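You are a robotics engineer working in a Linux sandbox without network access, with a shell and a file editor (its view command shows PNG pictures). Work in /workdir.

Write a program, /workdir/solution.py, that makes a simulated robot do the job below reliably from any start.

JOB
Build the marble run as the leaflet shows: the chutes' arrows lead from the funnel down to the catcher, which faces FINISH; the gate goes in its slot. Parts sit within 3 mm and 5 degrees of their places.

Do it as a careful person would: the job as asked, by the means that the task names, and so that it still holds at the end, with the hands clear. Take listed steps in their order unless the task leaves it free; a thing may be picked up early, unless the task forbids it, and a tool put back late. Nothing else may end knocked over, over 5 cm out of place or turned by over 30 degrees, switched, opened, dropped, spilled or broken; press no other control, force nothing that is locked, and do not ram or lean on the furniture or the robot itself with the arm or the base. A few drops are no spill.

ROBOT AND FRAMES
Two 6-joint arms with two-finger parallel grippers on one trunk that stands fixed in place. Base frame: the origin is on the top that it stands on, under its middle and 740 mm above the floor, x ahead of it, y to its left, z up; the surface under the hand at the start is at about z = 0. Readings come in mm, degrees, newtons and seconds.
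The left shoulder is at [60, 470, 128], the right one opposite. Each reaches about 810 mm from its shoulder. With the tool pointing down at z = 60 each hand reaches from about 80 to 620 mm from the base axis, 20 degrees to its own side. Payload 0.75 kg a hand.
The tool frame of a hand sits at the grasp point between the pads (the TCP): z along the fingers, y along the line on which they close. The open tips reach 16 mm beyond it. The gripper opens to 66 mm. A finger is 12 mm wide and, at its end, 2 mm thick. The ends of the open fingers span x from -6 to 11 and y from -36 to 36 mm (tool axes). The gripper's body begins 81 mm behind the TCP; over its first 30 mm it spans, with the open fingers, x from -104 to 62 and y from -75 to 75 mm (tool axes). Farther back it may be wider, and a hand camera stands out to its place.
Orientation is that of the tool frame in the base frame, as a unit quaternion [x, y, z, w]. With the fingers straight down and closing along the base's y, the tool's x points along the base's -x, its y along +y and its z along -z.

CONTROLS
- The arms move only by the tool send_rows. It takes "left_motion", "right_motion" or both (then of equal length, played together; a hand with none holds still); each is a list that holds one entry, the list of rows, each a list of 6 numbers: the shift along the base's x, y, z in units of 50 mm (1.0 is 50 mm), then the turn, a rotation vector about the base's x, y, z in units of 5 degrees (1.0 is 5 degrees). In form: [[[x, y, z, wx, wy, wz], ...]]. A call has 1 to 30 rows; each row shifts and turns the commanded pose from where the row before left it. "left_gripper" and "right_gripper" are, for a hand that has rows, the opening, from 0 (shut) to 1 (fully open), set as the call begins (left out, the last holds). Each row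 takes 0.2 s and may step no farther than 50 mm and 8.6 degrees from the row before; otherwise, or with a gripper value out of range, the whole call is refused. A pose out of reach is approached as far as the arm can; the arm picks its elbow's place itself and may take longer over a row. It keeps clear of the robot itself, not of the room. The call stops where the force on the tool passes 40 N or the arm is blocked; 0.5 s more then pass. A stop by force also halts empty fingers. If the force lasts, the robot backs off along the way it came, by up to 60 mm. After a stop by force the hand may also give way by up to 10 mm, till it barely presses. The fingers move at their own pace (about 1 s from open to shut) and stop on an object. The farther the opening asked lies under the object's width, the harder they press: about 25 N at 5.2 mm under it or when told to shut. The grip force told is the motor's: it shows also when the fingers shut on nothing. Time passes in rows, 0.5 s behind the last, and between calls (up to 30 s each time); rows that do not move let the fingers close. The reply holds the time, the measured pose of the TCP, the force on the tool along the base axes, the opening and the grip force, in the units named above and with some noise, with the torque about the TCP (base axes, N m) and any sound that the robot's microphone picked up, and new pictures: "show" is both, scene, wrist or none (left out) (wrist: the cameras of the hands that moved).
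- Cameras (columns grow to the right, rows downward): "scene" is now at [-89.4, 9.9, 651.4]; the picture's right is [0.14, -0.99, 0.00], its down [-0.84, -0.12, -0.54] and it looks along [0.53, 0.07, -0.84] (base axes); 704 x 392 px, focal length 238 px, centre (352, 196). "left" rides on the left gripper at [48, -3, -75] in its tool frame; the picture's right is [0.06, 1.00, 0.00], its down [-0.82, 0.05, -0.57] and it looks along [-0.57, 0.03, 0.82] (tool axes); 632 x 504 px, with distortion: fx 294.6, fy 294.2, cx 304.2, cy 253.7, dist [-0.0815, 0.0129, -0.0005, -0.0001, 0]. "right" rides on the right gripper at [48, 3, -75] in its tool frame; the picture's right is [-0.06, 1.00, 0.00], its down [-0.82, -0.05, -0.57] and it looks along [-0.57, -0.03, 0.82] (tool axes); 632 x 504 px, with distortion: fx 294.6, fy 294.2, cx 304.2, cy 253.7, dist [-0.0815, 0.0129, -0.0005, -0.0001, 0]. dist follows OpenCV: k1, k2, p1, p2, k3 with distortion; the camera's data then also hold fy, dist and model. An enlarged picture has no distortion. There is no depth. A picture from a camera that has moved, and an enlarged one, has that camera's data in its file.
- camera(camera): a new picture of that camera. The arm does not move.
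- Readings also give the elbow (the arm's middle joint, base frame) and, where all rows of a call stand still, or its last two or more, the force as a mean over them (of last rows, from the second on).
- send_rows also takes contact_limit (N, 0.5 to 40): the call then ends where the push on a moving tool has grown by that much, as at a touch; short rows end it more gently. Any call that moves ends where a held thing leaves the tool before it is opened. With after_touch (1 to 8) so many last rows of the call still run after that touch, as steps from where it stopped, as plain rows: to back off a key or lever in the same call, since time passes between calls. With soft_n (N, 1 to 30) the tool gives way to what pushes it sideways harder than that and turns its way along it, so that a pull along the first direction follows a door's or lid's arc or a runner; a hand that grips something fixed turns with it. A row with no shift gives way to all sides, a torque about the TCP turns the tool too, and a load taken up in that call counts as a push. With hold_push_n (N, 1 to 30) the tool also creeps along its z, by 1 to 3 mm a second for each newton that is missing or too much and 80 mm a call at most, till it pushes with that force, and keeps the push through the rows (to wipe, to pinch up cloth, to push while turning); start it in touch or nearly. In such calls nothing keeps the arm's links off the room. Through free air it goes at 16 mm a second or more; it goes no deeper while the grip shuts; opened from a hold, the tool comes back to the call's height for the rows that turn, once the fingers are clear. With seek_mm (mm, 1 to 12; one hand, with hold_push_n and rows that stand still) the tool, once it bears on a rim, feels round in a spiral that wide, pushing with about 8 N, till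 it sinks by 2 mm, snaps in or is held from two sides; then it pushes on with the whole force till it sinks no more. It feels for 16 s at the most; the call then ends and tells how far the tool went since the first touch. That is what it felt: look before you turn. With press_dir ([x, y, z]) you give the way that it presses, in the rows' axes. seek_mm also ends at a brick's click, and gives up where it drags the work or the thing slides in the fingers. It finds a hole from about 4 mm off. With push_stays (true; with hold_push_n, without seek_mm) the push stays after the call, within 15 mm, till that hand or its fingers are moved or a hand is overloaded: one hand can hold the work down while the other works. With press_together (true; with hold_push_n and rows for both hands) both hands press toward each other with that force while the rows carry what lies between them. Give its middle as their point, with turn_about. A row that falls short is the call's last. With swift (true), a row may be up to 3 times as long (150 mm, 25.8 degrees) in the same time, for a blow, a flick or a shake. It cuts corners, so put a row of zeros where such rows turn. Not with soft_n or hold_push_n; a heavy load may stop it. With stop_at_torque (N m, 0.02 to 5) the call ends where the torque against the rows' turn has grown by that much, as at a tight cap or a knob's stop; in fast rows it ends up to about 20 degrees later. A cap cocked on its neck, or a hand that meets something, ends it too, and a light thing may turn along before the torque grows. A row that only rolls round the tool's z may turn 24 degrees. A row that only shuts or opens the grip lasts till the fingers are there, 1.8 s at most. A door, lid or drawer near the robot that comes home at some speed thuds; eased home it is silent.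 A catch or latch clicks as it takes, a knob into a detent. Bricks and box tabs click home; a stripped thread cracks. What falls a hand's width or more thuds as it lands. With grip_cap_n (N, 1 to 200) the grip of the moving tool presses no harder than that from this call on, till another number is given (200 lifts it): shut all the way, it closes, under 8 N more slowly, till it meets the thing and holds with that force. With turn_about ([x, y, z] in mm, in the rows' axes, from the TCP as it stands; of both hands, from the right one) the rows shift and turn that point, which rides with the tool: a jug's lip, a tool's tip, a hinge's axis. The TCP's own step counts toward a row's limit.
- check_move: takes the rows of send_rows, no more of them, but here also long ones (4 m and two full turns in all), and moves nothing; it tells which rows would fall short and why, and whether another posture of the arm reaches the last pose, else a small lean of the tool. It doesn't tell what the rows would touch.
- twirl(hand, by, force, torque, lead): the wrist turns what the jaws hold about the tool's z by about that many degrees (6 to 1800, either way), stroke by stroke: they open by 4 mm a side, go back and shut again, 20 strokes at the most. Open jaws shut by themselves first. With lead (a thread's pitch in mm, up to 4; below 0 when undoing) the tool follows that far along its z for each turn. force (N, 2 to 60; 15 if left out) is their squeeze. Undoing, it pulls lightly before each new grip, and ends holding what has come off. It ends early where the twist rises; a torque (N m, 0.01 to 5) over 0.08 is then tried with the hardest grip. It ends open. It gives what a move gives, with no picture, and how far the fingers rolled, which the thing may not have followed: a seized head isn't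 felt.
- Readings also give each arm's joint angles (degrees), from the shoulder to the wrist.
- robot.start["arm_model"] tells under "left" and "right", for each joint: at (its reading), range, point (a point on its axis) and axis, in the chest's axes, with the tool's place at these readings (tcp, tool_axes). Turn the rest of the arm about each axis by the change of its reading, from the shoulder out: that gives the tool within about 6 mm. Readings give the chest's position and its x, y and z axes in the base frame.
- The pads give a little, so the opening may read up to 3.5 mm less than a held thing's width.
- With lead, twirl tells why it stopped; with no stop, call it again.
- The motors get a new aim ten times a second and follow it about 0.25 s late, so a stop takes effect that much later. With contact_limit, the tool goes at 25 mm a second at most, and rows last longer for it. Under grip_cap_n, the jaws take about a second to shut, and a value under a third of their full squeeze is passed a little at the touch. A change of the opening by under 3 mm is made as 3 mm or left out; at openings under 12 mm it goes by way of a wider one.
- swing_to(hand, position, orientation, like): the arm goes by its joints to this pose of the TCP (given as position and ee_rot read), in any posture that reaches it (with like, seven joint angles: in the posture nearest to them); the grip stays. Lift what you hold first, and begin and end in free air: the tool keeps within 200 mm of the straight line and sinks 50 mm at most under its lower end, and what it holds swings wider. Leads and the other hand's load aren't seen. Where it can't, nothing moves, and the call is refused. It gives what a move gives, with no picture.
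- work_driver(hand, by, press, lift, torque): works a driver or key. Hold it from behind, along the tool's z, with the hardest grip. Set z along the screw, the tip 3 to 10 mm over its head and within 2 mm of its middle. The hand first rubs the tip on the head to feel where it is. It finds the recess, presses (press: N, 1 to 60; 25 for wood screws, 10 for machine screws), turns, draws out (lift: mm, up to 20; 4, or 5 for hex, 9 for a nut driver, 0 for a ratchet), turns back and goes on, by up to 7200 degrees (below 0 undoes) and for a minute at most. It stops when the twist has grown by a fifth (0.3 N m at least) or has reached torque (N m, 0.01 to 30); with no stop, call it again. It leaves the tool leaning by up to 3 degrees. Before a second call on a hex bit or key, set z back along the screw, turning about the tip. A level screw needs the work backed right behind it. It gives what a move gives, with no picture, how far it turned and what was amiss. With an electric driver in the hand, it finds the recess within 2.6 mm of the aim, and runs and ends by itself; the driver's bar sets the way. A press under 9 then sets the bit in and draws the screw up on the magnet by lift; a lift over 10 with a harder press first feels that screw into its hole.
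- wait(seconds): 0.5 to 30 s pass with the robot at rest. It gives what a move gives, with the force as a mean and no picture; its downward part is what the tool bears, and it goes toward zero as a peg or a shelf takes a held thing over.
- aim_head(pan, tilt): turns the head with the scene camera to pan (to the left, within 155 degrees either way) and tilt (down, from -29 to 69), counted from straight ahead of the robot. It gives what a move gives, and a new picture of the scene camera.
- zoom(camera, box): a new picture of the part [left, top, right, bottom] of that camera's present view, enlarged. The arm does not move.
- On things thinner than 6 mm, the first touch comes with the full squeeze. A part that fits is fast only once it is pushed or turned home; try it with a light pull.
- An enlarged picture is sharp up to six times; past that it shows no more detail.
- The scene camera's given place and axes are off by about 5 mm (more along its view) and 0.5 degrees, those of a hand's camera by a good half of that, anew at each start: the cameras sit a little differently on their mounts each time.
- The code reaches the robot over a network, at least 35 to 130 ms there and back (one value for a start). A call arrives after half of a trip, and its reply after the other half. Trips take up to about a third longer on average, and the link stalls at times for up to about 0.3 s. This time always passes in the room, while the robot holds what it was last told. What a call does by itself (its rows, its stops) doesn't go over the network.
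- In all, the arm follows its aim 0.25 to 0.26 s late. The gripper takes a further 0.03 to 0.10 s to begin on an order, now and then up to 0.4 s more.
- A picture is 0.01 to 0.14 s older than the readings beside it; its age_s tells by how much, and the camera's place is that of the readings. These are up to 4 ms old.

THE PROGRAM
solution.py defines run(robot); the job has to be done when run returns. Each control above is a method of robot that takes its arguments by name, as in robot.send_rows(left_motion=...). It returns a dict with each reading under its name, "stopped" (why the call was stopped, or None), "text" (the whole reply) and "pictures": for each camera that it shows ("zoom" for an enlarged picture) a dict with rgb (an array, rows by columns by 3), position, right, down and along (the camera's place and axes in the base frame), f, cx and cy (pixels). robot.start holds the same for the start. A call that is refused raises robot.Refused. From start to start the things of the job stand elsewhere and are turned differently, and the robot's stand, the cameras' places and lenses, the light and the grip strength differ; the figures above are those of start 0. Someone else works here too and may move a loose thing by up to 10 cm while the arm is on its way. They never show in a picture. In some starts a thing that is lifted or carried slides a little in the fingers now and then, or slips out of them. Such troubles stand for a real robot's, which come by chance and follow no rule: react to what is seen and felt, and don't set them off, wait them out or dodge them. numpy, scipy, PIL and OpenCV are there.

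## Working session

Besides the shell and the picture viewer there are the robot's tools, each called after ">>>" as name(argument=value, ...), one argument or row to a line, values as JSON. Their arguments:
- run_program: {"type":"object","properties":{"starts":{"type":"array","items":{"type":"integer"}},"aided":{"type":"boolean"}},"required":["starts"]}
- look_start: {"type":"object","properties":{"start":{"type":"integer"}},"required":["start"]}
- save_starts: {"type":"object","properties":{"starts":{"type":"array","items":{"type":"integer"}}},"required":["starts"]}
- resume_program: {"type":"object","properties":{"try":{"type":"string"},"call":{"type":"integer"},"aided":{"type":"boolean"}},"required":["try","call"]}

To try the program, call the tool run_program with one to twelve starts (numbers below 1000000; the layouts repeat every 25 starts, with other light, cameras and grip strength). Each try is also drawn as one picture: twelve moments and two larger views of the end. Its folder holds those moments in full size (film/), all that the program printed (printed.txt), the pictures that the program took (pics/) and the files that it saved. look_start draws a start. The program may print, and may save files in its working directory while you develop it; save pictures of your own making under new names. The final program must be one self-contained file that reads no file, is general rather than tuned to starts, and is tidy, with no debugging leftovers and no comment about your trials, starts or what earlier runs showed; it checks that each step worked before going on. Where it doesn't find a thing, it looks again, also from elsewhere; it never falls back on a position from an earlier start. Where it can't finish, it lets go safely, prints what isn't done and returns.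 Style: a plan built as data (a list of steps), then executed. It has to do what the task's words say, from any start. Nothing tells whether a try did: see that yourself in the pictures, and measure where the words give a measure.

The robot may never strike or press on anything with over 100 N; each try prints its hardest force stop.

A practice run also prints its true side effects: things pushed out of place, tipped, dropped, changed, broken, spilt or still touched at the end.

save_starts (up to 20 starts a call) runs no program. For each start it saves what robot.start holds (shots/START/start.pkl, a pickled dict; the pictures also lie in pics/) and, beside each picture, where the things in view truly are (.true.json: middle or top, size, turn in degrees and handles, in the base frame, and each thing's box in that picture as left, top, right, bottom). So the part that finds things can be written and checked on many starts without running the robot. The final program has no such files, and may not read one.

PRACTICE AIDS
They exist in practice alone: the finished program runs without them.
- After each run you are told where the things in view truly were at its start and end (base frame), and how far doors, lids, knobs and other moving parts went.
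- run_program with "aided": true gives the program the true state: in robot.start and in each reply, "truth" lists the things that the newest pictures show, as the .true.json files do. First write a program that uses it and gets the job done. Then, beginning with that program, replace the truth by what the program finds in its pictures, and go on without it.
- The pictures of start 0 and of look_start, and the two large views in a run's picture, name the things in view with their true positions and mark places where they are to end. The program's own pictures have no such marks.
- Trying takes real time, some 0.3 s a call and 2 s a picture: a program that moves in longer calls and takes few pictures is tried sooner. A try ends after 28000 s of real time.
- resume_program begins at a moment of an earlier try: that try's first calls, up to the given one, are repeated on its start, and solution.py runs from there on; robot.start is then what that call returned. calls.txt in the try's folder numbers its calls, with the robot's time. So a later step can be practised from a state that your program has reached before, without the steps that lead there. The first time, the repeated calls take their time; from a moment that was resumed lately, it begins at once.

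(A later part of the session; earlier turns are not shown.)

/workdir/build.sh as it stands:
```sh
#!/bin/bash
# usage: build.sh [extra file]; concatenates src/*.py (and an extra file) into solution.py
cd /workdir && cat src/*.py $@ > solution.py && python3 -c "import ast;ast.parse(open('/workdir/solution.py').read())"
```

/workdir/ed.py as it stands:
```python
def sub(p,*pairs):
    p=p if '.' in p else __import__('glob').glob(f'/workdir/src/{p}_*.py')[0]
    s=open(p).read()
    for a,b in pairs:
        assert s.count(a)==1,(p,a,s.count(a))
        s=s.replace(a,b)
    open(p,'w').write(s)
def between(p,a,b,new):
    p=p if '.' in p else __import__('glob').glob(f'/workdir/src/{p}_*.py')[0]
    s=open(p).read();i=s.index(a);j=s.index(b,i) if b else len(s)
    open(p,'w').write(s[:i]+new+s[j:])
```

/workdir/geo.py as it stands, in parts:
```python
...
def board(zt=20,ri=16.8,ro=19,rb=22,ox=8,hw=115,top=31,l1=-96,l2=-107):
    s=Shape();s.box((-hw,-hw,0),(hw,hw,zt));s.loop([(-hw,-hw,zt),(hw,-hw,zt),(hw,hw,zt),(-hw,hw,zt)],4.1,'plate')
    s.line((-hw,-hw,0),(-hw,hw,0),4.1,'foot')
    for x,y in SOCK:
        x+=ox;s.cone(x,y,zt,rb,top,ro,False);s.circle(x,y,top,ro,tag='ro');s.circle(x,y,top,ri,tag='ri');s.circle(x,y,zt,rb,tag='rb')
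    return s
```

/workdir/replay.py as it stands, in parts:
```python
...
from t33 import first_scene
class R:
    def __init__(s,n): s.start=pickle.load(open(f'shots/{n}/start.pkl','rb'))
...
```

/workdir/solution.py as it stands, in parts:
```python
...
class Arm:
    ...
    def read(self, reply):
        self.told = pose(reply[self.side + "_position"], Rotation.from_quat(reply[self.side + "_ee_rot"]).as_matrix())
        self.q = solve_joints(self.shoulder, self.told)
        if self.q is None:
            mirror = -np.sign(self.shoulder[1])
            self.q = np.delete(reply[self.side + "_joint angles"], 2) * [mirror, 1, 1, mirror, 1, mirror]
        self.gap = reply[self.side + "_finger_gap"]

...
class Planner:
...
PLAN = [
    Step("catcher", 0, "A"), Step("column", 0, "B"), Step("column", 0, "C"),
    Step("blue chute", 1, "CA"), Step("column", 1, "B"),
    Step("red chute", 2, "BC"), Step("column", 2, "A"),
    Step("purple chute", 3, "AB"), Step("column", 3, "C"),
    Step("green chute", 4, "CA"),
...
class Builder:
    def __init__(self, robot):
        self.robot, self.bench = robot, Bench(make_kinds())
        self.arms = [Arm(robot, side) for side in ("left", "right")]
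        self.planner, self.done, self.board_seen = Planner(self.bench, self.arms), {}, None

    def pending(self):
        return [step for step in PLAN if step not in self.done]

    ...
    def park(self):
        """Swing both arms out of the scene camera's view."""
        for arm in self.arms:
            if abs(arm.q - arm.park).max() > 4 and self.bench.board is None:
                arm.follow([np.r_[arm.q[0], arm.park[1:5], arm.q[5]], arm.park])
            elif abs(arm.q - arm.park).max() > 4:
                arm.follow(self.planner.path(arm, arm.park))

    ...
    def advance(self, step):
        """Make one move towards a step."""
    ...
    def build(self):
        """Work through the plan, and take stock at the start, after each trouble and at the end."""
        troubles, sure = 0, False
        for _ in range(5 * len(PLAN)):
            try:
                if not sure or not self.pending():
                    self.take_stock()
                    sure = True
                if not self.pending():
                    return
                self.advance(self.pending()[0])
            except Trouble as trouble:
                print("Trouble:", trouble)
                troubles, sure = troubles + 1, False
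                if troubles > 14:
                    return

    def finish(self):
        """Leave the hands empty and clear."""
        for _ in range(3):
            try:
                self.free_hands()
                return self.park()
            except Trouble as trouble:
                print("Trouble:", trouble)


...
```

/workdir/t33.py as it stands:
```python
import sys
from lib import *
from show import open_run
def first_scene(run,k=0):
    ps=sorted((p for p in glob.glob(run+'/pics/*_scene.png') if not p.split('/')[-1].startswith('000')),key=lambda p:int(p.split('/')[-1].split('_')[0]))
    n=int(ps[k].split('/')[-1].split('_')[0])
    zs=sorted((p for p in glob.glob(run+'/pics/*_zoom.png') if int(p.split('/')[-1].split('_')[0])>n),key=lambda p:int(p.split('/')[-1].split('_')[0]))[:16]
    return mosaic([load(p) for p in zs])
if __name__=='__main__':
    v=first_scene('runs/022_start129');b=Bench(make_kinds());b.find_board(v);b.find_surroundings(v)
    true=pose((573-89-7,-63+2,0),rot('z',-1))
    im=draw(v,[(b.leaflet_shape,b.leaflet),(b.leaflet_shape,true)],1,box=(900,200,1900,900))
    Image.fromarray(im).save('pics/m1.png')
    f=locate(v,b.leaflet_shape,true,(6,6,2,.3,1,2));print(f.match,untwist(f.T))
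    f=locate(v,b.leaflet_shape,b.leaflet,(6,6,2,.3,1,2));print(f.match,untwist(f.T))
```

```bash
cd /workdir && cat src/e_arm.py; sed -n 1,100p src/b_shapes.py; head -5 solution.py; grep -n -B4 "^# -----" solution.py | cut -c1-90
```

```text
# ---------------------------------------------------------------- an arm

class Trouble(Exception):
    """Something did not go as planned."""


class Overload(Trouble):
    """A move was stopped by the force on the hand."""


class NoPath(Trouble):
    """Something stands in the way of every path that was tried."""


FRICTION = np.array([0.12, 0.78, 0.4, 0.1, 0.18, 0.18])
ERROR_SPREAD = np.r_[2, 1, 1, 2.5, 2.5, 2.5, 4, 4, 7, 0.3, 0.3, 0.3, 10, 10, 2, 0.3, 0.3]


def give(q):
    """By how much the aim has to lead the joints at angles q: for their sag, and for their friction."""
    elbow, wrist, T = chain(np.zeros(3), np.r_[0, q[1:]])
    levers = np.diff([0, elbow[0], wrist[0], T[0, 3]]) / 100
    sag = np.array([0, 0.96 - levers @ [0.365, 0.465, 0.1], -0.56, 0, 0.08 - 0.14 * levers[2], 0])
    return sag, FRICTION + [0, 0.17 * levers[0], 0, 0, 0, 0]


class Arm:
    """One arm. Joint angles are those of the readings; tool and camera poses are true ones, in the world.

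    The joints are soft and stick, so the aim leads them; a Kalman filter keeps track of the aim and of the sag.
    The readings are off by joint offsets and by the mounts, which sights of the board give.
    """

    def __init__(self, robot, side):
        self.robot, self.side = robot, side
        self.shoulder = np.array(robot.start["arm_model"][side]["point"][1]) + robot.start["chest position"]
        self.park = np.array([np.sign(self.shoulder[1]) * 60, -30, 100, 0, 100, 0])
        self.read(robot.start)
        self.mount = inv(self.told) @ View(robot.start["pictures"][side]).told
        self.sights, self.gain, self.picture = [], np.ones(3), None
        self.held = self.grip = self.hold = None
        self.keep_out, self.caution = make_keep_out(), 0.0
        self.adopt(np.zeros(17))
        self.lose_aim(shifted(self.told, 8 * UP))

    def read(self, reply):
        self.told = pose(reply[self.side + "_position"], Rotation.from_quat(reply[self.side + "_ee_rot"]).as_matrix())
        self.q = solve_joints(self.shoulder, self.told)
        if self.q is None:
            mirror = -np.sign(self.shoulder[1])
            self.q = np.delete(reply[self.side + "_joint angles"], 2) * [mirror, 1, 1, mirror, 1, mirror]
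        self.gap = reply[self.side + "_finger_gap"]

    def lose_aim(self, likeliest_aim):
        self.aim, self.lead, self.sag = likeliest_aim, np.zeros(6), np.zeros(6)
        self.doubt = np.diag(np.square([4, 4, 8, 1, 1, 0.7, 0.05, 0.3, 0.2, 0.1, 0.15, 0.1]))

    def adopt(self, errors, lens=None):
        """errors: of the joints (6), the camera's mount (6), the base (5); lens: the camera in the fingers' frame."""
        mount = self.mount @ twist(errors[6:12])
        self.errors, self.lens = errors, mount if lens is None else lens
        self.base, self.flange = twist(np.r_[errors[12:], 0]), mount @ inv(self.lens)
        self.from_world, self.from_tool = inv(self.base), inv(self.flange)

    def tool_at(self, q):
        return self.base @ chain(self.shoulder, q + self.errors[:6])[2] @ self.flange

    @property
    def tool(self):
        return self.tool_at(self.q)

    def inward(self, T):
        """The level direction from a pose towards the shoulder."""
        return rot("z", heading(self.shoulder - T[:3, 3]))[:, 0]

    def joints_for(self, T, margin=0.0):
        q = solve_joints(self.shoulder, self.from_world @ T @ self.from_tool)
        if q is None:
            return None
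        q -= self.errors[:6]
        return q if (JOINT_LOW + margin < q).all() and (q < JOINT_HIGH - margin).all() else None

    def balls(self, q, gap):
        """The fingers, and the hand's body with the forearm, as balls in the world."""
        elbow, wrist, _ = chain(self.shoulder, q)
        forearm = [(*(wrist + t * (elbow - wrist)), 38) for t in (0.2, 0.4, 0.6)]
        fingers, body = (placed(self.tool_at(q), balls) for balls in hand_balls(round(gap)))
        return fingers, np.vstack([body, forearm])

    def leeway(self, q, gap):
        """How far the hand is from where the robot does not let it go."""
        balls = placed(chain(self.shoulder, q)[2], np.vstack(hand_balls(round(gap))))
        return self.keep_out.clearance(balls) - self.caution

    def look(self, part=None):
        """The view of the hand's camera, with a close-up of the given or the held part where that is small."""
        if self.picture is None:
            self.send([], show="wrist")
        view = View(self.picture, self.gain)
        view.T = self.tool @ self.lens
        view.blockers = [(make_fingers(round(self.gap + 4 * bool(self.held))), self.tool)]
        part = Part(self.held.kind, self.tool @ self.hold) if self.held else part
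        if part and part.kind.radius < 25:
            corner = np.clip(view.pixels(part.middle[None])[0] - view.size / 4, 0, view.size / 2).astype(int)
            box = np.r_[corner, corner + view.size // 2].tolist()
            view.near = View(self.robot.zoom(camera=self.side, box=box)["pictures"]["zoom"], self.gain)
            view.near.T, view.near.blockers = view.T @ inv(view.told) @ view.near.told, view.blockers
        return view

    def learn_errors(self, view, believed, fit):
        """Take in one more sight: a thing that stands at the believed pose was fitted in the view."""
        information = np.linalg.inv(np.linalg.inv(fit.information + 1e-4 * np.eye(6)) + np.diag([0.2] * 3 + [0.01] * 3))
        values, vectors = np.linalg.eigh(information)
        sight = self.q, inv(view.T) @ fit.T, inv(believed), (vectors * np.sqrt(values)).T
        self.sights.append(sight)

        def residuals(e):
            base, mount = twist(np.r_[e[12:], 0]), self.mount @ twist(e[6:12])
            return np.concatenate([W @ untwist(back @ base @ chain(self.shoulder, q + e[:6])[2] @ mount @ seen)
                                   for q, seen, back, W in self.sights] + [e / ERROR_SPREAD])

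        self.adopt(least_squares(residuals, self.errors, loss="soft_l1", f_scale=2, max_nfev=10).x)

    def aim_for(self, q, lead):
        return chain(self.shoulder, q + give(q)[0] + self.sag + lead)[2]

    def learn_sag(self, start, ways):
        """Update the aim and the sag from where the joints rest that were last sent the given ways."""
        aimed = solve_joints(self.shoulder, self.aim)
        nudged = [solve_joints(self.shoulder, stepped(self.aim, 0.01 * e)) for e in np.eye(6)]
        if any(q is None for q in [aimed, *nudged]):
            return
        sag, friction = give(self.q)
        surprise = aimed - self.q - sag - self.sag - ways * friction
        used = (ways != 0) & ((abs(self.q - start) > 0.08) | (ways * surprise > 0.12))
        self.doubt[6:, 6:] += np.diag(0.015 * FRICTION)
        H = np.c_[-(np.array(nudged) - aimed).T / 0.01, np.eye(6)][used]
        gain = self.doubt @ H.T @ np.linalg.inv(H @ self.doubt @ H.T + 0.15**2 * np.eye(len(H)))
        change = gain @ surprise[used]
        self.doubt -= gain @ H @ self.doubt
        self.aim, self.sag = stepped(self.aim, change[:6]), self.sag + change[6:]
        aimed = solve_joints(self.shoulder, self.aim)
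        if aimed is not None:
            self.lead = aimed - self.q - sag - self.sag

    def send(self, aims, rest=1, opening=None, show="none"):
        """Play the aims as rows, and then so many rows of rest."""
        rows = []
        for aim in aims:
            d = difference(aim, self.aim)
            n = int(max(np.linalg.norm(d[:3]) / 49, np.linalg.norm(d[3:]) / 8.4)) + 1
            rows += [(d / n / [50, 50, 50, 5, 5, 5]).tolist()] * n
            self.aim = aim
        rows += [[0.0] * 6] * rest
        options = {} if opening is None else {self.side + "_gripper": float(np.clip(opening / 66, 0, 1))}
        while rows:
            options[self.side + "_motion"], rows = [rows[:30]], rows[30:]
            try:
                reply = self.robot.send_rows(show="none" if rows else show, **options)
                self.read(reply)
                self.picture = reply["pictures"].get(self.side)
                why = reply["stopped"] or next((reply[key] for key in reply if "out of reach" in key), None)
            except self.robot.Refused as refusal:
                why = str(refusal)
            if why:
                self.lose_aim(shifted(self.told, 4 * UP))
                self.caution += 4 * ("robot's body" in why)
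                raise (Overload if "force" in why else Trouble)(f"the {self.side} arm was stopped: {why}")

    def follow(self, path, pace=44.0, free=True, **options):
        """Go through the joint waypoints, at most pace mm a row, and ease into the last."""
        start, here, ways, lead, aims = self.q, self.q, np.zeros(6), self.lead, []
        for k, goal in enumerate(path):
            length = max(abs(goal - here) @ [8, 8, 7, 0, 0, 0] / 1.4, abs(goal - here).max() * 5, 1e-3)
            marks = list(np.linspace(0, 1, int(length / pace) + 2)[1:])
            if k == len(path) - 1:
                marks[-1:-1] = [1 - left / length for left in (14, 4, 1) if 1.5 * left < length * marks[0]]
            moving = abs(goal - here) > 0.03
            ways = np.where(moving, np.sign(goal - here), ways)
            lead = np.where(moving, ways * give(goal)[1], lead)
            aims += [self.aim_for(here + t * (goal - here), lead) for t in marks]
            here = goal
        self.lead = lead
        self.send(aims, **options)
        if free:
            if self.falls_short(here):
                self.send([], **options)
            if self.falls_short(here):
                self.relax()
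                self.lose_aim(self.aim)
                raise Trouble(f"the {self.side} arm is held up")
            self.learn_sag(start, ways)

    def falls_short(self, goal):
        return np.linalg.norm((self.tool_at(goal) - self.tool)[:3, 3]) > 17 + 3 * np.sqrt(self.doubt[:3, :3].trace())

    def relax(self):
        """Bring the aim back to where the joints are, so that they press on nothing."""
        self.lead = self.lead / 2
        self.send([self.aim_for(self.q, self.lead)])

    def reach(self, *poses, **options):
        """Go through tool poses that lie close together."""
        path = [self.joints_for(T) for T in poses]
        if any(q is None for q in path) or abs(np.diff([self.q] + path, axis=0)).max() > 60:
            raise Trouble(f"the {self.side} hand cannot get there")
        self.follow(path, **options)

    def rise(self, height, **options):
        """Go straight up, as far as the arm can."""
        for share in (1, 0.7, 0.4):
            if self.joints_for(shifted(self.tool, share * height * UP)) is not None:
                return self.reach(shifted(self.tool, share * height * UP), pace=14, **options)

    def press(self, *poses, **options):
        """Go slowly through poses of which the last lies beyond a touch."""
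        with suppress(Overload):
            self.reach(*poses, pace=4, free=False, **options)

    def set_fingers(self, opening, **options):
        self.send([], rest=3, opening=opening, **options)
        if opening > 0 and abs(self.gap - opening) > 3:
            self.send([], rest=5, opening=opening, **options)

    def holds(self):
        """Whether the fingers' gap allows that they hold the part; a pinched wall is too thin to tell by it."""
        return self.held is not None and self.gap > 0.6 * self.grip.width - 2.5
# ---------------------------------------------------------------- shapes

class Shape:
    """A rigid thing: points along its sharp edges, its round walls, and convex pieces that make up its bulk.

    A wall has the ends of its axis, the radii there, and the side that it faces (zero where it goes all round).
    """

    def __init__(self, colour=None):
        self.edges, self.walls, self.pieces, self.colour = np.zeros((0, 6)), [], [], colour

    @staticmethod
    def along(a, b, step=2.03):
        a, b = np.array(a, float), np.array(b, float)
        n = max(2, int(np.linalg.norm(b - a) / step))
        return np.c_[a + np.outer((np.arange(n) + 0.5) / n, b - a), np.tile((b - a) / np.linalg.norm(b - a), (n, 1))]

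    def line(self, *corners, step=2.03):
        self.edges = np.vstack([self.edges] + [self.along(a, b, step) for a, b in zip(corners, corners[1:])])

    def ring(self, centre, radius, first=0, last=360):
        a = np.radians(np.linspace(first, last, int((last - first) * radius / 115), endpoint=False))
        out = np.c_[np.cos(a), np.sin(a), 0 * a]
        self.edges = np.vstack([self.edges, np.c_[centre + radius * out, np.cross(UP, out)]])

    def piece(self, corners):
        V = np.array(corners, float)
        planes = np.unique(np.round(ConvexHull(V).equations, 4), axis=0)
        self.pieces.append((planes, V, V.mean(0), np.linalg.norm(V - V.mean(0), axis=1).max()))

    def box(self, low, high):
        self.piece(list(itertools.product(*zip(low, high))))

    def rounded_box(self, low, high, radius):
        core = np.array(list(itertools.product(*zip(np.add(low, radius), np.subtract(high, radius)))))
        ways = np.array([way for way in itertools.product((-1, 0, 1), repeat=3) if any(way)])
        self.piece((core[:, None] + radius * ways / np.linalg.norm(ways, axis=1, keepdims=True)).reshape(-1, 3))
        for a, b in itertools.combinations(core, 2):
            if np.count_nonzero(a - b) == 1:
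                facing = np.sign(a - core.mean(0)) * (a == b) / np.sqrt(2)
                self.walls.append((a, b, radius, radius, facing))

    def round(self, xy, z0, r0, z1, r1, wall=True):
        a = np.arange(24) * np.pi / 12
        out = np.c_[np.cos(a), np.sin(a), 0 * a]
        self.piece(np.vstack([(*xy, z0) + r0 * out, (*xy, z1) + r1 * out]))
        if wall:
            self.walls.append((np.array([*xy, z0]), np.array([*xy, z1]), r0, r1, np.zeros(3)))

    def include(self, other, T):
        self.edges = np.vstack([self.edges, np.c_[moved(T, other.edges[:, :3]), other.edges[:, 3:] @ T[:3, :3].T]])
        self.walls += [(moved(T, a), moved(T, b), ra, rb, T[:3, :3] @ facing) for a, b, ra, rb, facing in other.walls]
        for planes, V, centre, radius in other.pieces:
            self.pieces.append((planes @ inv(T), moved(T, V), moved(T, centre), radius))

    def all_edges(self, eye):
        edges = [self.edges]
        for a, b, ra, rb, facing in self.walls:
            length = np.linalg.norm(b - a)
            axis = (b - a) / length
            height = (eye - a) @ axis
            out = eye - a - height * axis
            cosine = (ra + (rb - ra) * height / length) / (np.linalg.norm(out) + 1e-9)
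            if abs(cosine) < 0.98:
                out /= np.linalg.norm(out)
                for side in (-1, 1):
                    u = cosine * out + side * np.sqrt(1 - cosine**2) * np.cross(axis, out)
                    if u @ facing >= 0.7 * (facing @ facing):
                        edges.append(self.along(a + ra * u, b + rb * u, 1.0 if facing.any() else 2.03))
        return np.vstack(edges)

    def visible_edges(self, eye):
        edges = self.all_edges(eye)
        edges = edges[~self.hides(edges[:, :3], eye, -0.25)]
        return edges[:, :3], edges[:, 3:]

    def hides(self, P, eye, margin):
        """Which of the points P have a piece, grown by margin, between them and the eye."""
        hidden, ray = np.zeros(len(P), bool), eye - P
        for planes, _, centre, radius in self.pieces:
            t = np.clip(((centre - P) * ray).sum(1) / (ray * ray).sum(1), 0, 1)
            near = np.flatnonzero(~hidden & (np.linalg.norm(P + t[:, None] * ray - centre, axis=1) < radius + 1))
            if len(near):
                slope = ray[near] @ planes[:, :3].T + 1e-12
                t = (margin - P[near] @ planes[:, :3].T - planes[:, 3]) / slope
                enter, leave = np.where(slope < 0, t, 0).max(1), np.where(slope > 0, t, 1).min(1)
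                hidden[near] = np.maximum(enter, 0) < np.minimum(leave, 1)
        return hidden

    def clearance(self, balls, limit=40.0):
        """The least gap between the pieces and the balls (x, y, z, radius), up to limit."""
        least = limit
        for planes, _, centre, radius in self.pieces:
            near = balls[np.linalg.norm(balls[:, :3] - centre, axis=1) - balls[:, 3] < radius + limit]
            if len(near):
                least = min(least, ((near[:, :3] @ planes[:, :3].T + planes[:, 3]).max(1) - near[:, 3]).min())
        return least

    def corners(self):
        return np.vstack([V for _, V, _, _ in self.pieces])
import copy
import itertools
from contextlib import suppress
from dataclasses import dataclass
from functools import cache
9-from scipy.optimize import least_squares
10-from scipy.spatial import ConvexHull
11-from scipy.spatial.transform import Rotation
12-
13:# ---------------------------------------------------------------- poses (4 x 4 matrice
--
74-    """Tool pose with the fingers down, swung by lean towards yaw; the camera is on the
75-    return pose(p, rot("z", yaw) @ rot("y", 180 - lean))
76-
77-
78:# ---------------------------------------------------------------- arm kinematics
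--
104-    M = (rot("z", q[0]) @ rot("y", q[1] + q[2])).T @ T[:3, :3]
105-    return np.array(q + [heading(M[:, 2]), angle(M[:, 2], UP), heading((-M[2, 0], M[2,
106-
107-
108:# ---------------------------------------------------------------- shapes
--
372-    body += [(53, 0, -83, 17), (-52, 0, -112, 24), (-82, 0, -106, 28), (0, 0, -140, 38
373-    return np.array(fingers), np.array(body, float)
374-
375-
376:# ---------------------------------------------------------------- pictures and model 
--
669-    for merit, T in sorted(found, key=lambda f: -f[0]):
670-        if len(poses) < keep and merit > 0.25 and all(np.linalg.norm(difference(T, oth
671-            poses.append(T)
672-    return poses
673:# ---------------------------------------------------------------- the parts and the b
--
1032-        bare = self.view.mask("wood")[v, u] | self.over_board(P, 10)
1033-        P = P[~(bare & self.view.sees(P, self.others()))]
1034-        width = (np.linalg.norm(P[:, None] - P, axis=2) < 65).sum(1)
1035-        return P[np.argsort(np.linalg.norm(P - self.board[:3, 3], axis=1) - 30 * np.m
1036:# ---------------------------------------------------------------- an arm
--
1260-    def holds(self):
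1261-        """Whether the fingers' gap allows that they hold the part; a pinched wall is
1262-        return self.held is not None and self.gap > 0.6 * self.grip.width - 2.5
1263-
1264:# ---------------------------------------------------------------- choosing grips and
--
1494-        while len(chosen) < min(count, len(found)):
1495-            chosen.append(max(found, key=lambda q: min(np.linalg.norm((q - c) * [2, 1
1496-        return chosen[:1] + sorted(chosen[1:], key=lambda q: q[5])
1497-
1498:# ---------------------------------------------------------------- the job
```

```bash
cd /workdir && python3 - <<'E'
import glob,re
from ed import *
sub('a',('import copy\n','''"""Builds the marble run of the leaflet.

PLAN lists the parts in the leaflet's order, each with its place on the board. The scene camera finds the board and
the loose parts by fitting their outlines, and sights of the board tell where each hand truly is. Each part is then
picked up, lined up and pressed home under the hand's camera, and seen to stay. After any trouble, and at the end,
the robot takes stock anew.
"""
import copy
'''))
sub('g',('''        self.planner, self.done, self.board_seen = Planner(self.bench, self.arms), {}, None
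''','''        self.planner, self.done, self.board_seen = Planner(self.bench, self.arms), {}, None
        self.mishaps = Trouble, robot.Refused, np.linalg.LinAlgError, QhullError
'''),
('''                self.advance(self.pending()[0])
            except Trouble as trouble:''','''                self.advance(self.pending()[0])
            except self.mishaps as trouble:'''),
('''                return self.park()
            except Trouble as trouble:''','''                return self.park()
            except self.mishaps as trouble:'''))
sub('a',('from scipy.spatial import ConvexHull','from scipy.spatial import ConvexHull, QhullError'))
fs=sorted(glob.glob('src/*.py'))
for f in fs:
    t=open(f).read().strip('\n')+'\n'+('\n\n' if f!=fs[-1] else '')
    open(f,'w').write(t)
E
./build.sh; awk 'length>120' solution.py; grep -n ' $' solution.py; python3 -c "
import scipy,re;print(scipy.__version__)
import solution
t=open('solution.py').read();print(len(re.findall(r'\n{4,}',t)),t.count('\n'))
import ast
names=[n.name for n in ast.walk(ast.parse(t)) if isinstance(n,(ast.FunctionDef,ast.ClassDef))]
print('unused',[n for n in names if len(re.findall(r'\b'+n+r'\b',t))<2])
print([w for w in ('open(','pickle','truth','start 0','debug','TODO') if w in t])"; diff bak/solution_8.py solution.py; cp -r src bak/src_9; cp solution.py bak/solution_9.py
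```

```text
1.16.1
0 1957
unused ['__post_init__', '__str__']
[]
0a1,7
> """Builds the marble run of the leaflet.
> 
> PLAN lists the parts in the leaflet's order, each with its place on the board. The scene camera finds the board and
> the loose parts by fitting their outlines, and sights of the board tell where each hand truly is. Each part is then
> picked up, lined up and pressed home under the hand's camera, and seen to stay. After any trouble, and at the end,
> the robot takes stock anew.
> """
10c17
< from scipy.spatial import ConvexHull
---
> from scipy.spatial import ConvexHull, QhullError
672a680,681
> 
> 
1035a1045,1046
> 
> 
1263a1275
> 
1497a1510
> 
1546a1560
>         self.mishaps = Trouble, robot.Refused, np.linalg.LinAlgError, QhullError
1920c1934
<             except Trouble as trouble:
---
>             except self.mishaps as trouble:
1932c1946
<             except Trouble as trouble:
---
>             except self.mishaps as trouble:
```

```bash
cd /workdir && sed -i "s/^class R:$/class R:\n    Refused=KeyError/" replay.py && grep -n "Builder(" *.py | grep -v solution | head -20
```

```text
exp4.py:4:    B=Builder(robot);B.park();out=[];rng=np.random.default_rng(2)
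replay.py:13:    B=Builder(R(int(run.split('start')[1])%25));b=B.bench
state.py:6:    run,D,files=open_run(start);S=D['states'][k];B=Builder(R(int(run.split('start')[1])%25));b=B.bench
t18.py:6:    B=Builder(R(n));b=B.bench;things={}
```

>>> run_program(
  starts=[8200,8203,8205,8206,8209,8211,8213],
)

```text
start 8200: the program ran to its end; ended at 646 s after 253 calls; force stops 0; side effects: none; picture: runs/045_start8200/film.png
truly, at the start (base frame, mm): tower column middle [65.0, -96.0, 20.0], turned -37.0 degrees; tower column middle [355.0, -368.0, 20.0], turned -68.0 degrees; tower column middle [453.0, -132.0, 20.0], turned 96.0 degrees; tower column middle [249.0, 216.0, 20.0], turned 168.0 degrees; tower column middle [54.0, 186.0, 20.0], turned -160.0 degrees; marble chute middle [509.0, 296.0, 20.0], turned -178.0 degrees; marble chute middle [370.0, -233.0, 20.0], turned -101.0 degrees; marble chute middle [589.0, 427.0, 20.0], turned 83.0 degrees; marble chute middle [533.0, -359.0, 20.0], turned -102.0 degrees; marble catcher middle [273.0, 313.0, 20.0], turned 65.0 degrees; start funnel middle [217.0, 481.0, 16.0], turned -163.0 degrees; start gate middle [471.0, -371.0, 7.0], turned 110.0 degrees; marble run board middle [335.0, 30.0, 16.0], turned -90.0 degrees; marble run leaflet middle [592.0, -6.0, 133.0], turned -89.0 degrees; gate rest middle [451.0, -339.0, 8.0], turned -120.0 degrees
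truly, at the end (base frame, mm): tower column middle [306.0, -35.0, 75.0], turned 23.0 degrees; tower column middle [305.0, -35.0, 43.0], turned -53.0 degrees; tower column middle [418.0, 30.0, 43.0], turned -100.0 degrees; tower column middle [306.0, 95.0, 107.0], turned 156.0 degrees; tower column middle [419.0, 30.0, 139.0], turned 4.0 degrees; marble chute middle [362.0, 63.0, 75.0], turned 150.0 degrees; marble chute middle [362.0, -2.0, 107.0], turned 30.0 degrees; marble chute middle [306.0, 30.0, 139.0], turned -90.0 degrees; marble chute middle [362.0, 63.0, 171.0], turned 150.0 degrees; marble catcher middle [288.0, 95.0, 43.0], turned -180.0 degrees; start funnel middle [419.0, 30.0, 199.0], turned -88.0 degrees; start gate middle [362.0, 63.0, 181.0], turned 150.0 degrees; medium spacer middle [275.0, 700.0, 12.0], turned -90.0 degrees; long spacer middle [275.0, 760.0, 17.0], turned -90.0 degrees; thumb nut middle [305.0, 635.0, 7.0], turned -90.0 degrees; short spacer middle [335.0, 700.0, 6.0], turned -90.0 degrees
The marble run is built.

start 8203: the program ran to its end; ended at 567 s after 223 calls; force stops 0; side effects: none; picture: runs/045_start8203/film.png
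truly, at the start (base frame, mm): tower column middle [320.0, -252.0, 20.0], turned -173.0 degrees; tower column middle [390.0, -186.0, 20.0], turned 85.0 degrees; tower column middle [63.0, -324.0, 20.0], turned 165.0 degrees; tower column middle [352.0, 411.0, 20.0], turned 136.0 degrees; tower column middle [239.0, 413.0, 20.0], turned -88.0 degrees; marble chute middle [230.0, 164.0, 20.0], turned 148.0 degrees; marble chute middle [225.0, -312.0, 20.0], turned 107.0 degrees; marble chute middle [450.0, 292.0, 20.0], turned 27.0 degrees; marble chute middle [417.0, -375.0, 20.0], turned -26.0 degrees; marble catcher middle [261.0, 304.0, 20.0], turned 121.0 degrees; start funnel middle [145.0, 281.0, 16.0], turned 59.0 degrees; start gate middle [20.0, -207.0, 7.0], turned -167.0 degrees; marble run board middle [235.0, -70.0, 16.0], turned -90.0 degrees; marble run leaflet middle [527.0, -45.0, 133.0], turned -89.0 degrees; gate rest middle [255.0, -495.0, 8.0], turned -90.0 degrees; crank handle middle [285.0, 525.0, 13.0], turned -90.0 degrees
truly, at the end (base frame, mm): tower column middle [318.0, -70.0, 139.0], turned -156.0 degrees; tower column middle [205.0, -135.0, 43.0], turned 25.0 degrees; tower column middle [205.0, -135.0, 75.0], turned 150.0 degrees; tower column middle [318.0, -70.0, 43.0], turned 90.0 degrees; tower column middle [205.0, -5.0, 107.0], turned -120.0 degrees; marble chute middle [261.0, -37.0, 75.0], turned 150.0 degrees; marble chute middle [261.0, -102.0, 107.0], turned 30.0 degrees; marble chute middle [205.0, -70.0, 139.0], turned -90.0 degrees; marble chute middle [261.0, -37.0, 171.0], turned 150.0 degrees; marble catcher middle [188.0, -5.0, 43.0], turned -180.0 degrees; start funnel middle [318.0, -70.0, 199.0], turned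 -151.0 degrees; start gate middle [262.0, -38.0, 181.0], turned 150.0 degrees; long spacer middle [175.0, 660.0, 17.0], turned -90.0 degrees; medium spacer middle [175.0, 600.0, 12.0], turned -90.0 degrees; medium spacer middle [235.0, 660.0, 12.0], turned -90.0 degrees; short spacer middle [175.0, 720.0, 6.0], turned -90.0 degrees
The marble run is built.

start 8205: the program ran to its end; ended at 550 s after 219 calls; force stops 0; side effects: none; picture: runs/045_start8205/film.png
truly, at the start (base frame, mm): tower column middle [474.0, -233.0, 20.0], turned 46.0 degrees; tower column middle [214.0, -387.0, 20.0], turned 26.0 degrees; tower column middle [557.0, -497.0, 20.0], turned 33.0 degrees; tower column middle [250.0, 99.0, 20.0], turned 34.0 degrees; tower column middle [140.0, 343.0, 20.0], turned -119.0 degrees; marble chute middle [342.0, 231.0, 20.0], turned -87.0 degrees; marble chute middle [338.0, -328.0, 20.0], turned 122.0 degrees; marble chute middle [525.0, 193.0, 20.0], turned 122.0 degrees; marble chute middle [518.0, -401.0, 20.0], turned -24.0 degrees; marble catcher middle [162.0, 88.0, 20.0], turned 169.0 degrees; start funnel middle [333.0, 448.0, 16.0], turned 7.0 degrees; start gate middle [168.0, -242.0, 7.0], turned 167.0 degrees; marble run board middle [335.0, -70.0, 16.0], turned -90.0 degrees; marble run leaflet middle [631.0, -121.0, 133.0], turned -90.0 degrees; gate rest middle [355.0, -495.0, 8.0], turned -90.0 degrees
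truly, at the end (base frame, mm): tower column middle [305.0, -135.0, 43.0], turned 40.0 degrees; tower column middle [305.0, -135.0, 75.0], turned 94.0 degrees; tower column middle [418.0, -70.0, 139.0], turned -10.0 degrees; tower column middle [305.0, -5.0, 107.0], turned 120.0 degrees; marble chute middle [361.0, -37.0, 75.0], turned 150.0 degrees; marble chute middle [361.0, -102.0, 107.0], turned 30.0 degrees; marble chute middle [305.0, -70.0, 139.0], turned -90.0 degrees; marble chute middle [361.0, -37.0, 171.0], turned 150.0 degrees; marble catcher middle [288.0, -5.0, 43.0], turned -180.0 degrees; start funnel middle [418.0, -69.0, 199.0], turned 112.0 degrees; start gate middle [362.0, -37.0, 181.0], turned -30.0 degrees; long spacer middle [275.0, 660.0, 17.0], turned -90.0 degrees; medium spacer middle [275.0, 600.0, 12.0], turned -90.0 degrees; short spacer middle [275.0, 720.0, 6.0], turned -90.0 degrees; medium spacer middle [335.0, 660.0, 12.0], turned -90.0 degrees; short spacer middle [335.0, 600.0, 6.0], turned -90.0 degrees
The marble run is built.

start 8206: the program ran to its end; ended at 631 s after 255 calls; force stops 0; side effects: none; picture: runs/045_start8206/film.png
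truly, at the start (base frame, mm): tower column middle [364.0, -241.0, 20.0], turned 40.0 degrees; tower column middle [204.0, -187.0, 20.0], turned -75.0 degrees; tower column middle [263.0, -449.0, 20.0], turned 85.0 degrees; tower column middle [292.0, -137.0, 20.0], turned -20.0 degrees; tower column middle [96.0, 191.0, 20.0], turned 133.0 degrees; marble chute middle [322.0, 289.0, 20.0], turned 179.0 degrees; marble chute middle [149.0, -288.0, 20.0], turned 24.0 degrees; marble chute middle [381.0, 438.0, 20.0], turned -96.0 degrees; marble chute middle [404.0, -500.0, 20.0], turned -155.0 degrees; marble catcher middle [235.0, 459.0, 20.0], turned -119.0 degrees; start funnel middle [541.0, 449.0, 16.0], turned 78.0 degrees; start gate middle [503.0, -193.0, 7.0], turned 178.0 degrees; marble run board middle [335.0, 30.0, 16.0], turned -90.0 degrees; marble run leaflet middle [587.0, 168.0, 133.0], turned -86.0 degrees; gate rest middle [355.0, -395.0, 8.0], turned -90.0 degrees
truly, at the end (base frame, mm): tower column middle [305.0, -35.0, 43.0], turned 55.0 degrees; tower column middle [305.0, -35.0, 75.0], turned -90.0 degrees; tower column middle [418.0, 30.0, 43.0], turned -6.0 degrees; tower column middle [418.0, 31.0, 139.0], turned -96.0 degrees; tower column middle [305.0, 95.0, 107.0], turned 163.0 degrees; marble chute middle [361.0, 63.0, 75.0], turned 150.0 degrees; marble chute middle [362.0, -2.0, 107.0], turned 30.0 degrees; marble chute middle [305.0, 30.0, 139.0], turned -90.0 degrees; marble chute middle [361.0, 63.0, 171.0], turned 150.0 degrees; marble catcher middle [288.0, 95.0, 43.0], turned -180.0 degrees; start funnel middle [418.0, 31.0, 199.0], turned 126.0 degrees; start gate middle [362.0, 63.0, 181.0], turned -30.0 degrees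; medium spacer middle [275.0, 700.0, 12.0], turned -90.0 degrees; long spacer middle [275.0, 760.0, 17.0], turned -90.0 degrees; thumb nut middle [305.0, 635.0, 7.0], turned -90.0 degrees; short spacer middle [335.0, 700.0, 6.0], turned -90.0 degrees
The marble run is built.

start 8209: the program ran to its end; ended at 649 s after 262 calls; force stops 0; side effects: none; picture: runs/045_start8209/film.png
truly, at the start (base frame, mm): tower column middle [259.0, -210.0, 20.0], turned 50.0 degrees; tower column middle [450.0, -422.0, 20.0], turned 59.0 degrees; tower column middle [340.0, -537.0, 20.0], turned 89.0 degrees; tower column middle [307.0, 228.0, 20.0], turned -107.0 degrees; tower column middle [124.0, 67.0, 20.0], turned -55.0 degrees; marble chute middle [257.0, 374.0, 20.0], turned 4.0 degrees; marble chute middle [77.0, -283.0, 20.0], turned -132.0 degrees; marble chute middle [416.0, 305.0, 20.0], turned -88.0 degrees; marble chute middle [440.0, -225.0, 20.0], turned 62.0 degrees; marble catcher middle [192.0, 270.0, 20.0], turned 70.0 degrees; start funnel middle [471.0, 516.0, 16.0], turned -74.0 degrees; start gate middle [289.0, -140.0, 7.0], turned -171.0 degrees; marble run board middle [335.0, 30.0, 16.0], turned -90.0 degrees; gate rest middle [355.0, -395.0, 8.0], turned -90.0 degrees; marble run leaflet middle [629.0, 30.0, 133.0], turned -90.0 degrees
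truly, at the end (base frame, mm): tower column middle [305.0, -35.0, 43.0], turned 50.0 degrees; tower column middle [306.0, -35.0, 75.0], turned 103.0 degrees; tower column middle [418.0, 31.0, 139.0], turned 12.0 degrees; tower column middle [305.0, 95.0, 107.0], turned -39.0 degrees; marble chute middle [362.0, 63.0, 75.0], turned 150.0 degrees; marble chute middle [362.0, -2.0, 107.0], turned 30.0 degrees; marble chute middle [306.0, 30.0, 139.0], turned -90.0 degrees; marble chute middle [362.0, 63.0, 171.0], turned 151.0 degrees; marble catcher middle [288.0, 95.0, 43.0], turned -180.0 degrees; start funnel middle [419.0, 31.0, 199.0], turned 90.0 degrees; start gate middle [362.0, 62.0, 181.0], turned -30.0 degrees; medium spacer middle [275.0, 700.0, 12.0], turned -90.0 degrees; long spacer middle [275.0, 760.0, 17.0], turned -90.0 degrees; thumb nut middle [305.0, 635.0, 7.0], turned -90.0 degrees; short spacer middle [335.0, 700.0, 6.0], turned -90.0 degrees; medium spacer middle [335.0, 760.0, 12.0], turned -90.0 degrees
The marble run is built.

start 8211: the program ran to its end; ended at 620 s after 238 calls; force stops 0; side effects: none; picture: runs/045_start8211/film.png
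truly, at the start (base frame, mm): tower column middle [395.0, -220.0, 20.0], turned 3.0 degrees; tower column middle [208.0, -285.0, 20.0], turned -59.0 degrees; tower column middle [500.0, -489.0, 20.0], turned -39.0 degrees; tower column middle [197.0, 103.0, 20.0], turned 157.0 degrees; tower column middle [260.0, 121.0, 20.0], turned -11.0 degrees; marble chute middle [145.0, 291.0, 20.0], turned 4.0 degrees; marble chute middle [244.0, -467.0, 20.0], turned -76.0 degrees; marble chute middle [444.0, 184.0, 20.0], turned 30.0 degrees; marble chute middle [407.0, -354.0, 20.0], turned -59.0 degrees; marble catcher middle [242.0, 403.0, 20.0], turned 147.0 degrees; start funnel middle [361.0, 365.0, 16.0], turned -149.0 degrees; start gate middle [301.0, -280.0, 7.0], turned -171.0 degrees; marble run board middle [335.0, -70.0, 16.0], turned -90.0 degrees; marble run leaflet middle [601.0, -115.0, 133.0], turned -95.0 degrees; gate rest middle [355.0, -495.0, 8.0], turned -90.0 degrees
truly, at the end (base frame, mm): tower column middle [305.0, -135.0, 75.0], turned -26.0 degrees; tower column middle [305.0, -135.0, 43.0], turned -60.0 degrees; tower column middle [418.0, -70.0, 43.0], turned 7.0 degrees; tower column middle [418.0, -70.0, 139.0], turned 127.0 degrees; tower column middle [306.0, -5.0, 107.0], turned 65.0 degrees; marble chute middle [362.0, -37.0, 75.0], turned 150.0 degrees; marble chute middle [362.0, -102.0, 107.0], turned 30.0 degrees; marble chute middle [306.0, -70.0, 139.0], turned -90.0 degrees; marble chute middle [362.0, -38.0, 171.0], turned 150.0 degrees; marble catcher middle [288.0, -5.0, 43.0], turned -180.0 degrees; start funnel middle [418.0, -70.0, 199.0], turned 1.0 degrees; start gate middle [362.0, -38.0, 181.0], turned -30.0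 degrees; long spacer middle [275.0, 660.0, 17.0], turned -90.0 degrees; medium spacer middle [275.0, 600.0, 12.0], turned -90.0 degrees; short spacer middle [275.0, 720.0, 6.0], turned -90.0 degrees; medium spacer middle [335.0, 660.0, 12.0], turned -90.0 degrees
The marble run is built.

start 8213: the program ran to its end; ended at 682 s after 246 calls; force stops 0; side effects: none; picture: runs/045_start8213/film.png
truly, at the start (base frame, mm): tower column middle [87.0, -183.0, 20.0], turned -88.0 degrees; tower column middle [-41.0, -388.0, 20.0], turned 157.0 degrees; tower column middle [88.0, -258.0, 20.0], turned -126.0 degrees; tower column middle [371.0, 233.0, 20.0], turned -140.0 degrees; tower column middle [-89.0, 160.0, 20.0], turned 108.0 degrees; marble chute middle [118.0, 220.0, 20.0], turned -113.0 degrees; marble chute middle [187.0, -296.0, 20.0], turned 94.0 degrees; marble chute middle [280.0, 205.0, 20.0], turned -88.0 degrees; marble chute middle [340.0, -377.0, 20.0], turned -31.0 degrees; marble catcher middle [136.0, 349.0, 20.0], turned -174.0 degrees; start funnel middle [310.0, 444.0, 16.0], turned -31.0 degrees; start gate middle [261.0, -225.0, 7.0], turned -15.0 degrees; marble run leaflet middle [454.0, -74.0, 133.0], turned -82.0 degrees; gate rest middle [205.0, -445.0, 8.0], turned -90.0 degrees; marble run board middle [185.0, -20.0, 16.0], turned -90.0 degrees
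truly, at the end (base frame, mm): tower column middle [155.0, -85.0, 75.0], turned -101.0 degrees; tower column middle [268.0, -19.0, 139.0], turned 35.0 degrees; tower column middle [155.0, -85.0, 43.0], turned -127.0 degrees; tower column middle [268.0, -20.0, 43.0], turned -171.0 degrees; tower column middle [155.0, 45.0, 107.0], turned 153.0 degrees; marble chute middle [212.0, 13.0, 75.0], turned 150.0 degrees; marble chute middle [212.0, -52.0, 107.0], turned 30.0 degrees; marble chute middle [155.0, -20.0, 139.0], turned -90.0 degrees; marble chute middle [212.0, 13.0, 171.0], turned 151.0 degrees; marble catcher middle [138.0, 45.0, 43.0], turned 180.0 degrees; start funnel middle [268.0, -19.0, 199.0], turned 59.0 degrees; start gate middle [212.0, 14.0, 181.0], turned 151.0 degrees; long spacer middle [125.0, 710.0, 17.0], turned -90.0 degrees; medium spacer middle [125.0, 650.0, 12.0], turned -90.0 degrees; medium spacer middle [185.0, 710.0, 12.0], turned -90.0 degrees; short spacer middle [185.0, 650.0, 6.0], turned -90.0 degrees
Trouble: the right arm was stopped: row 27 (row 27: the arm would meet the robot's body; short by 3.0 mm and 2.0 degrees)
The marble run is built.
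```

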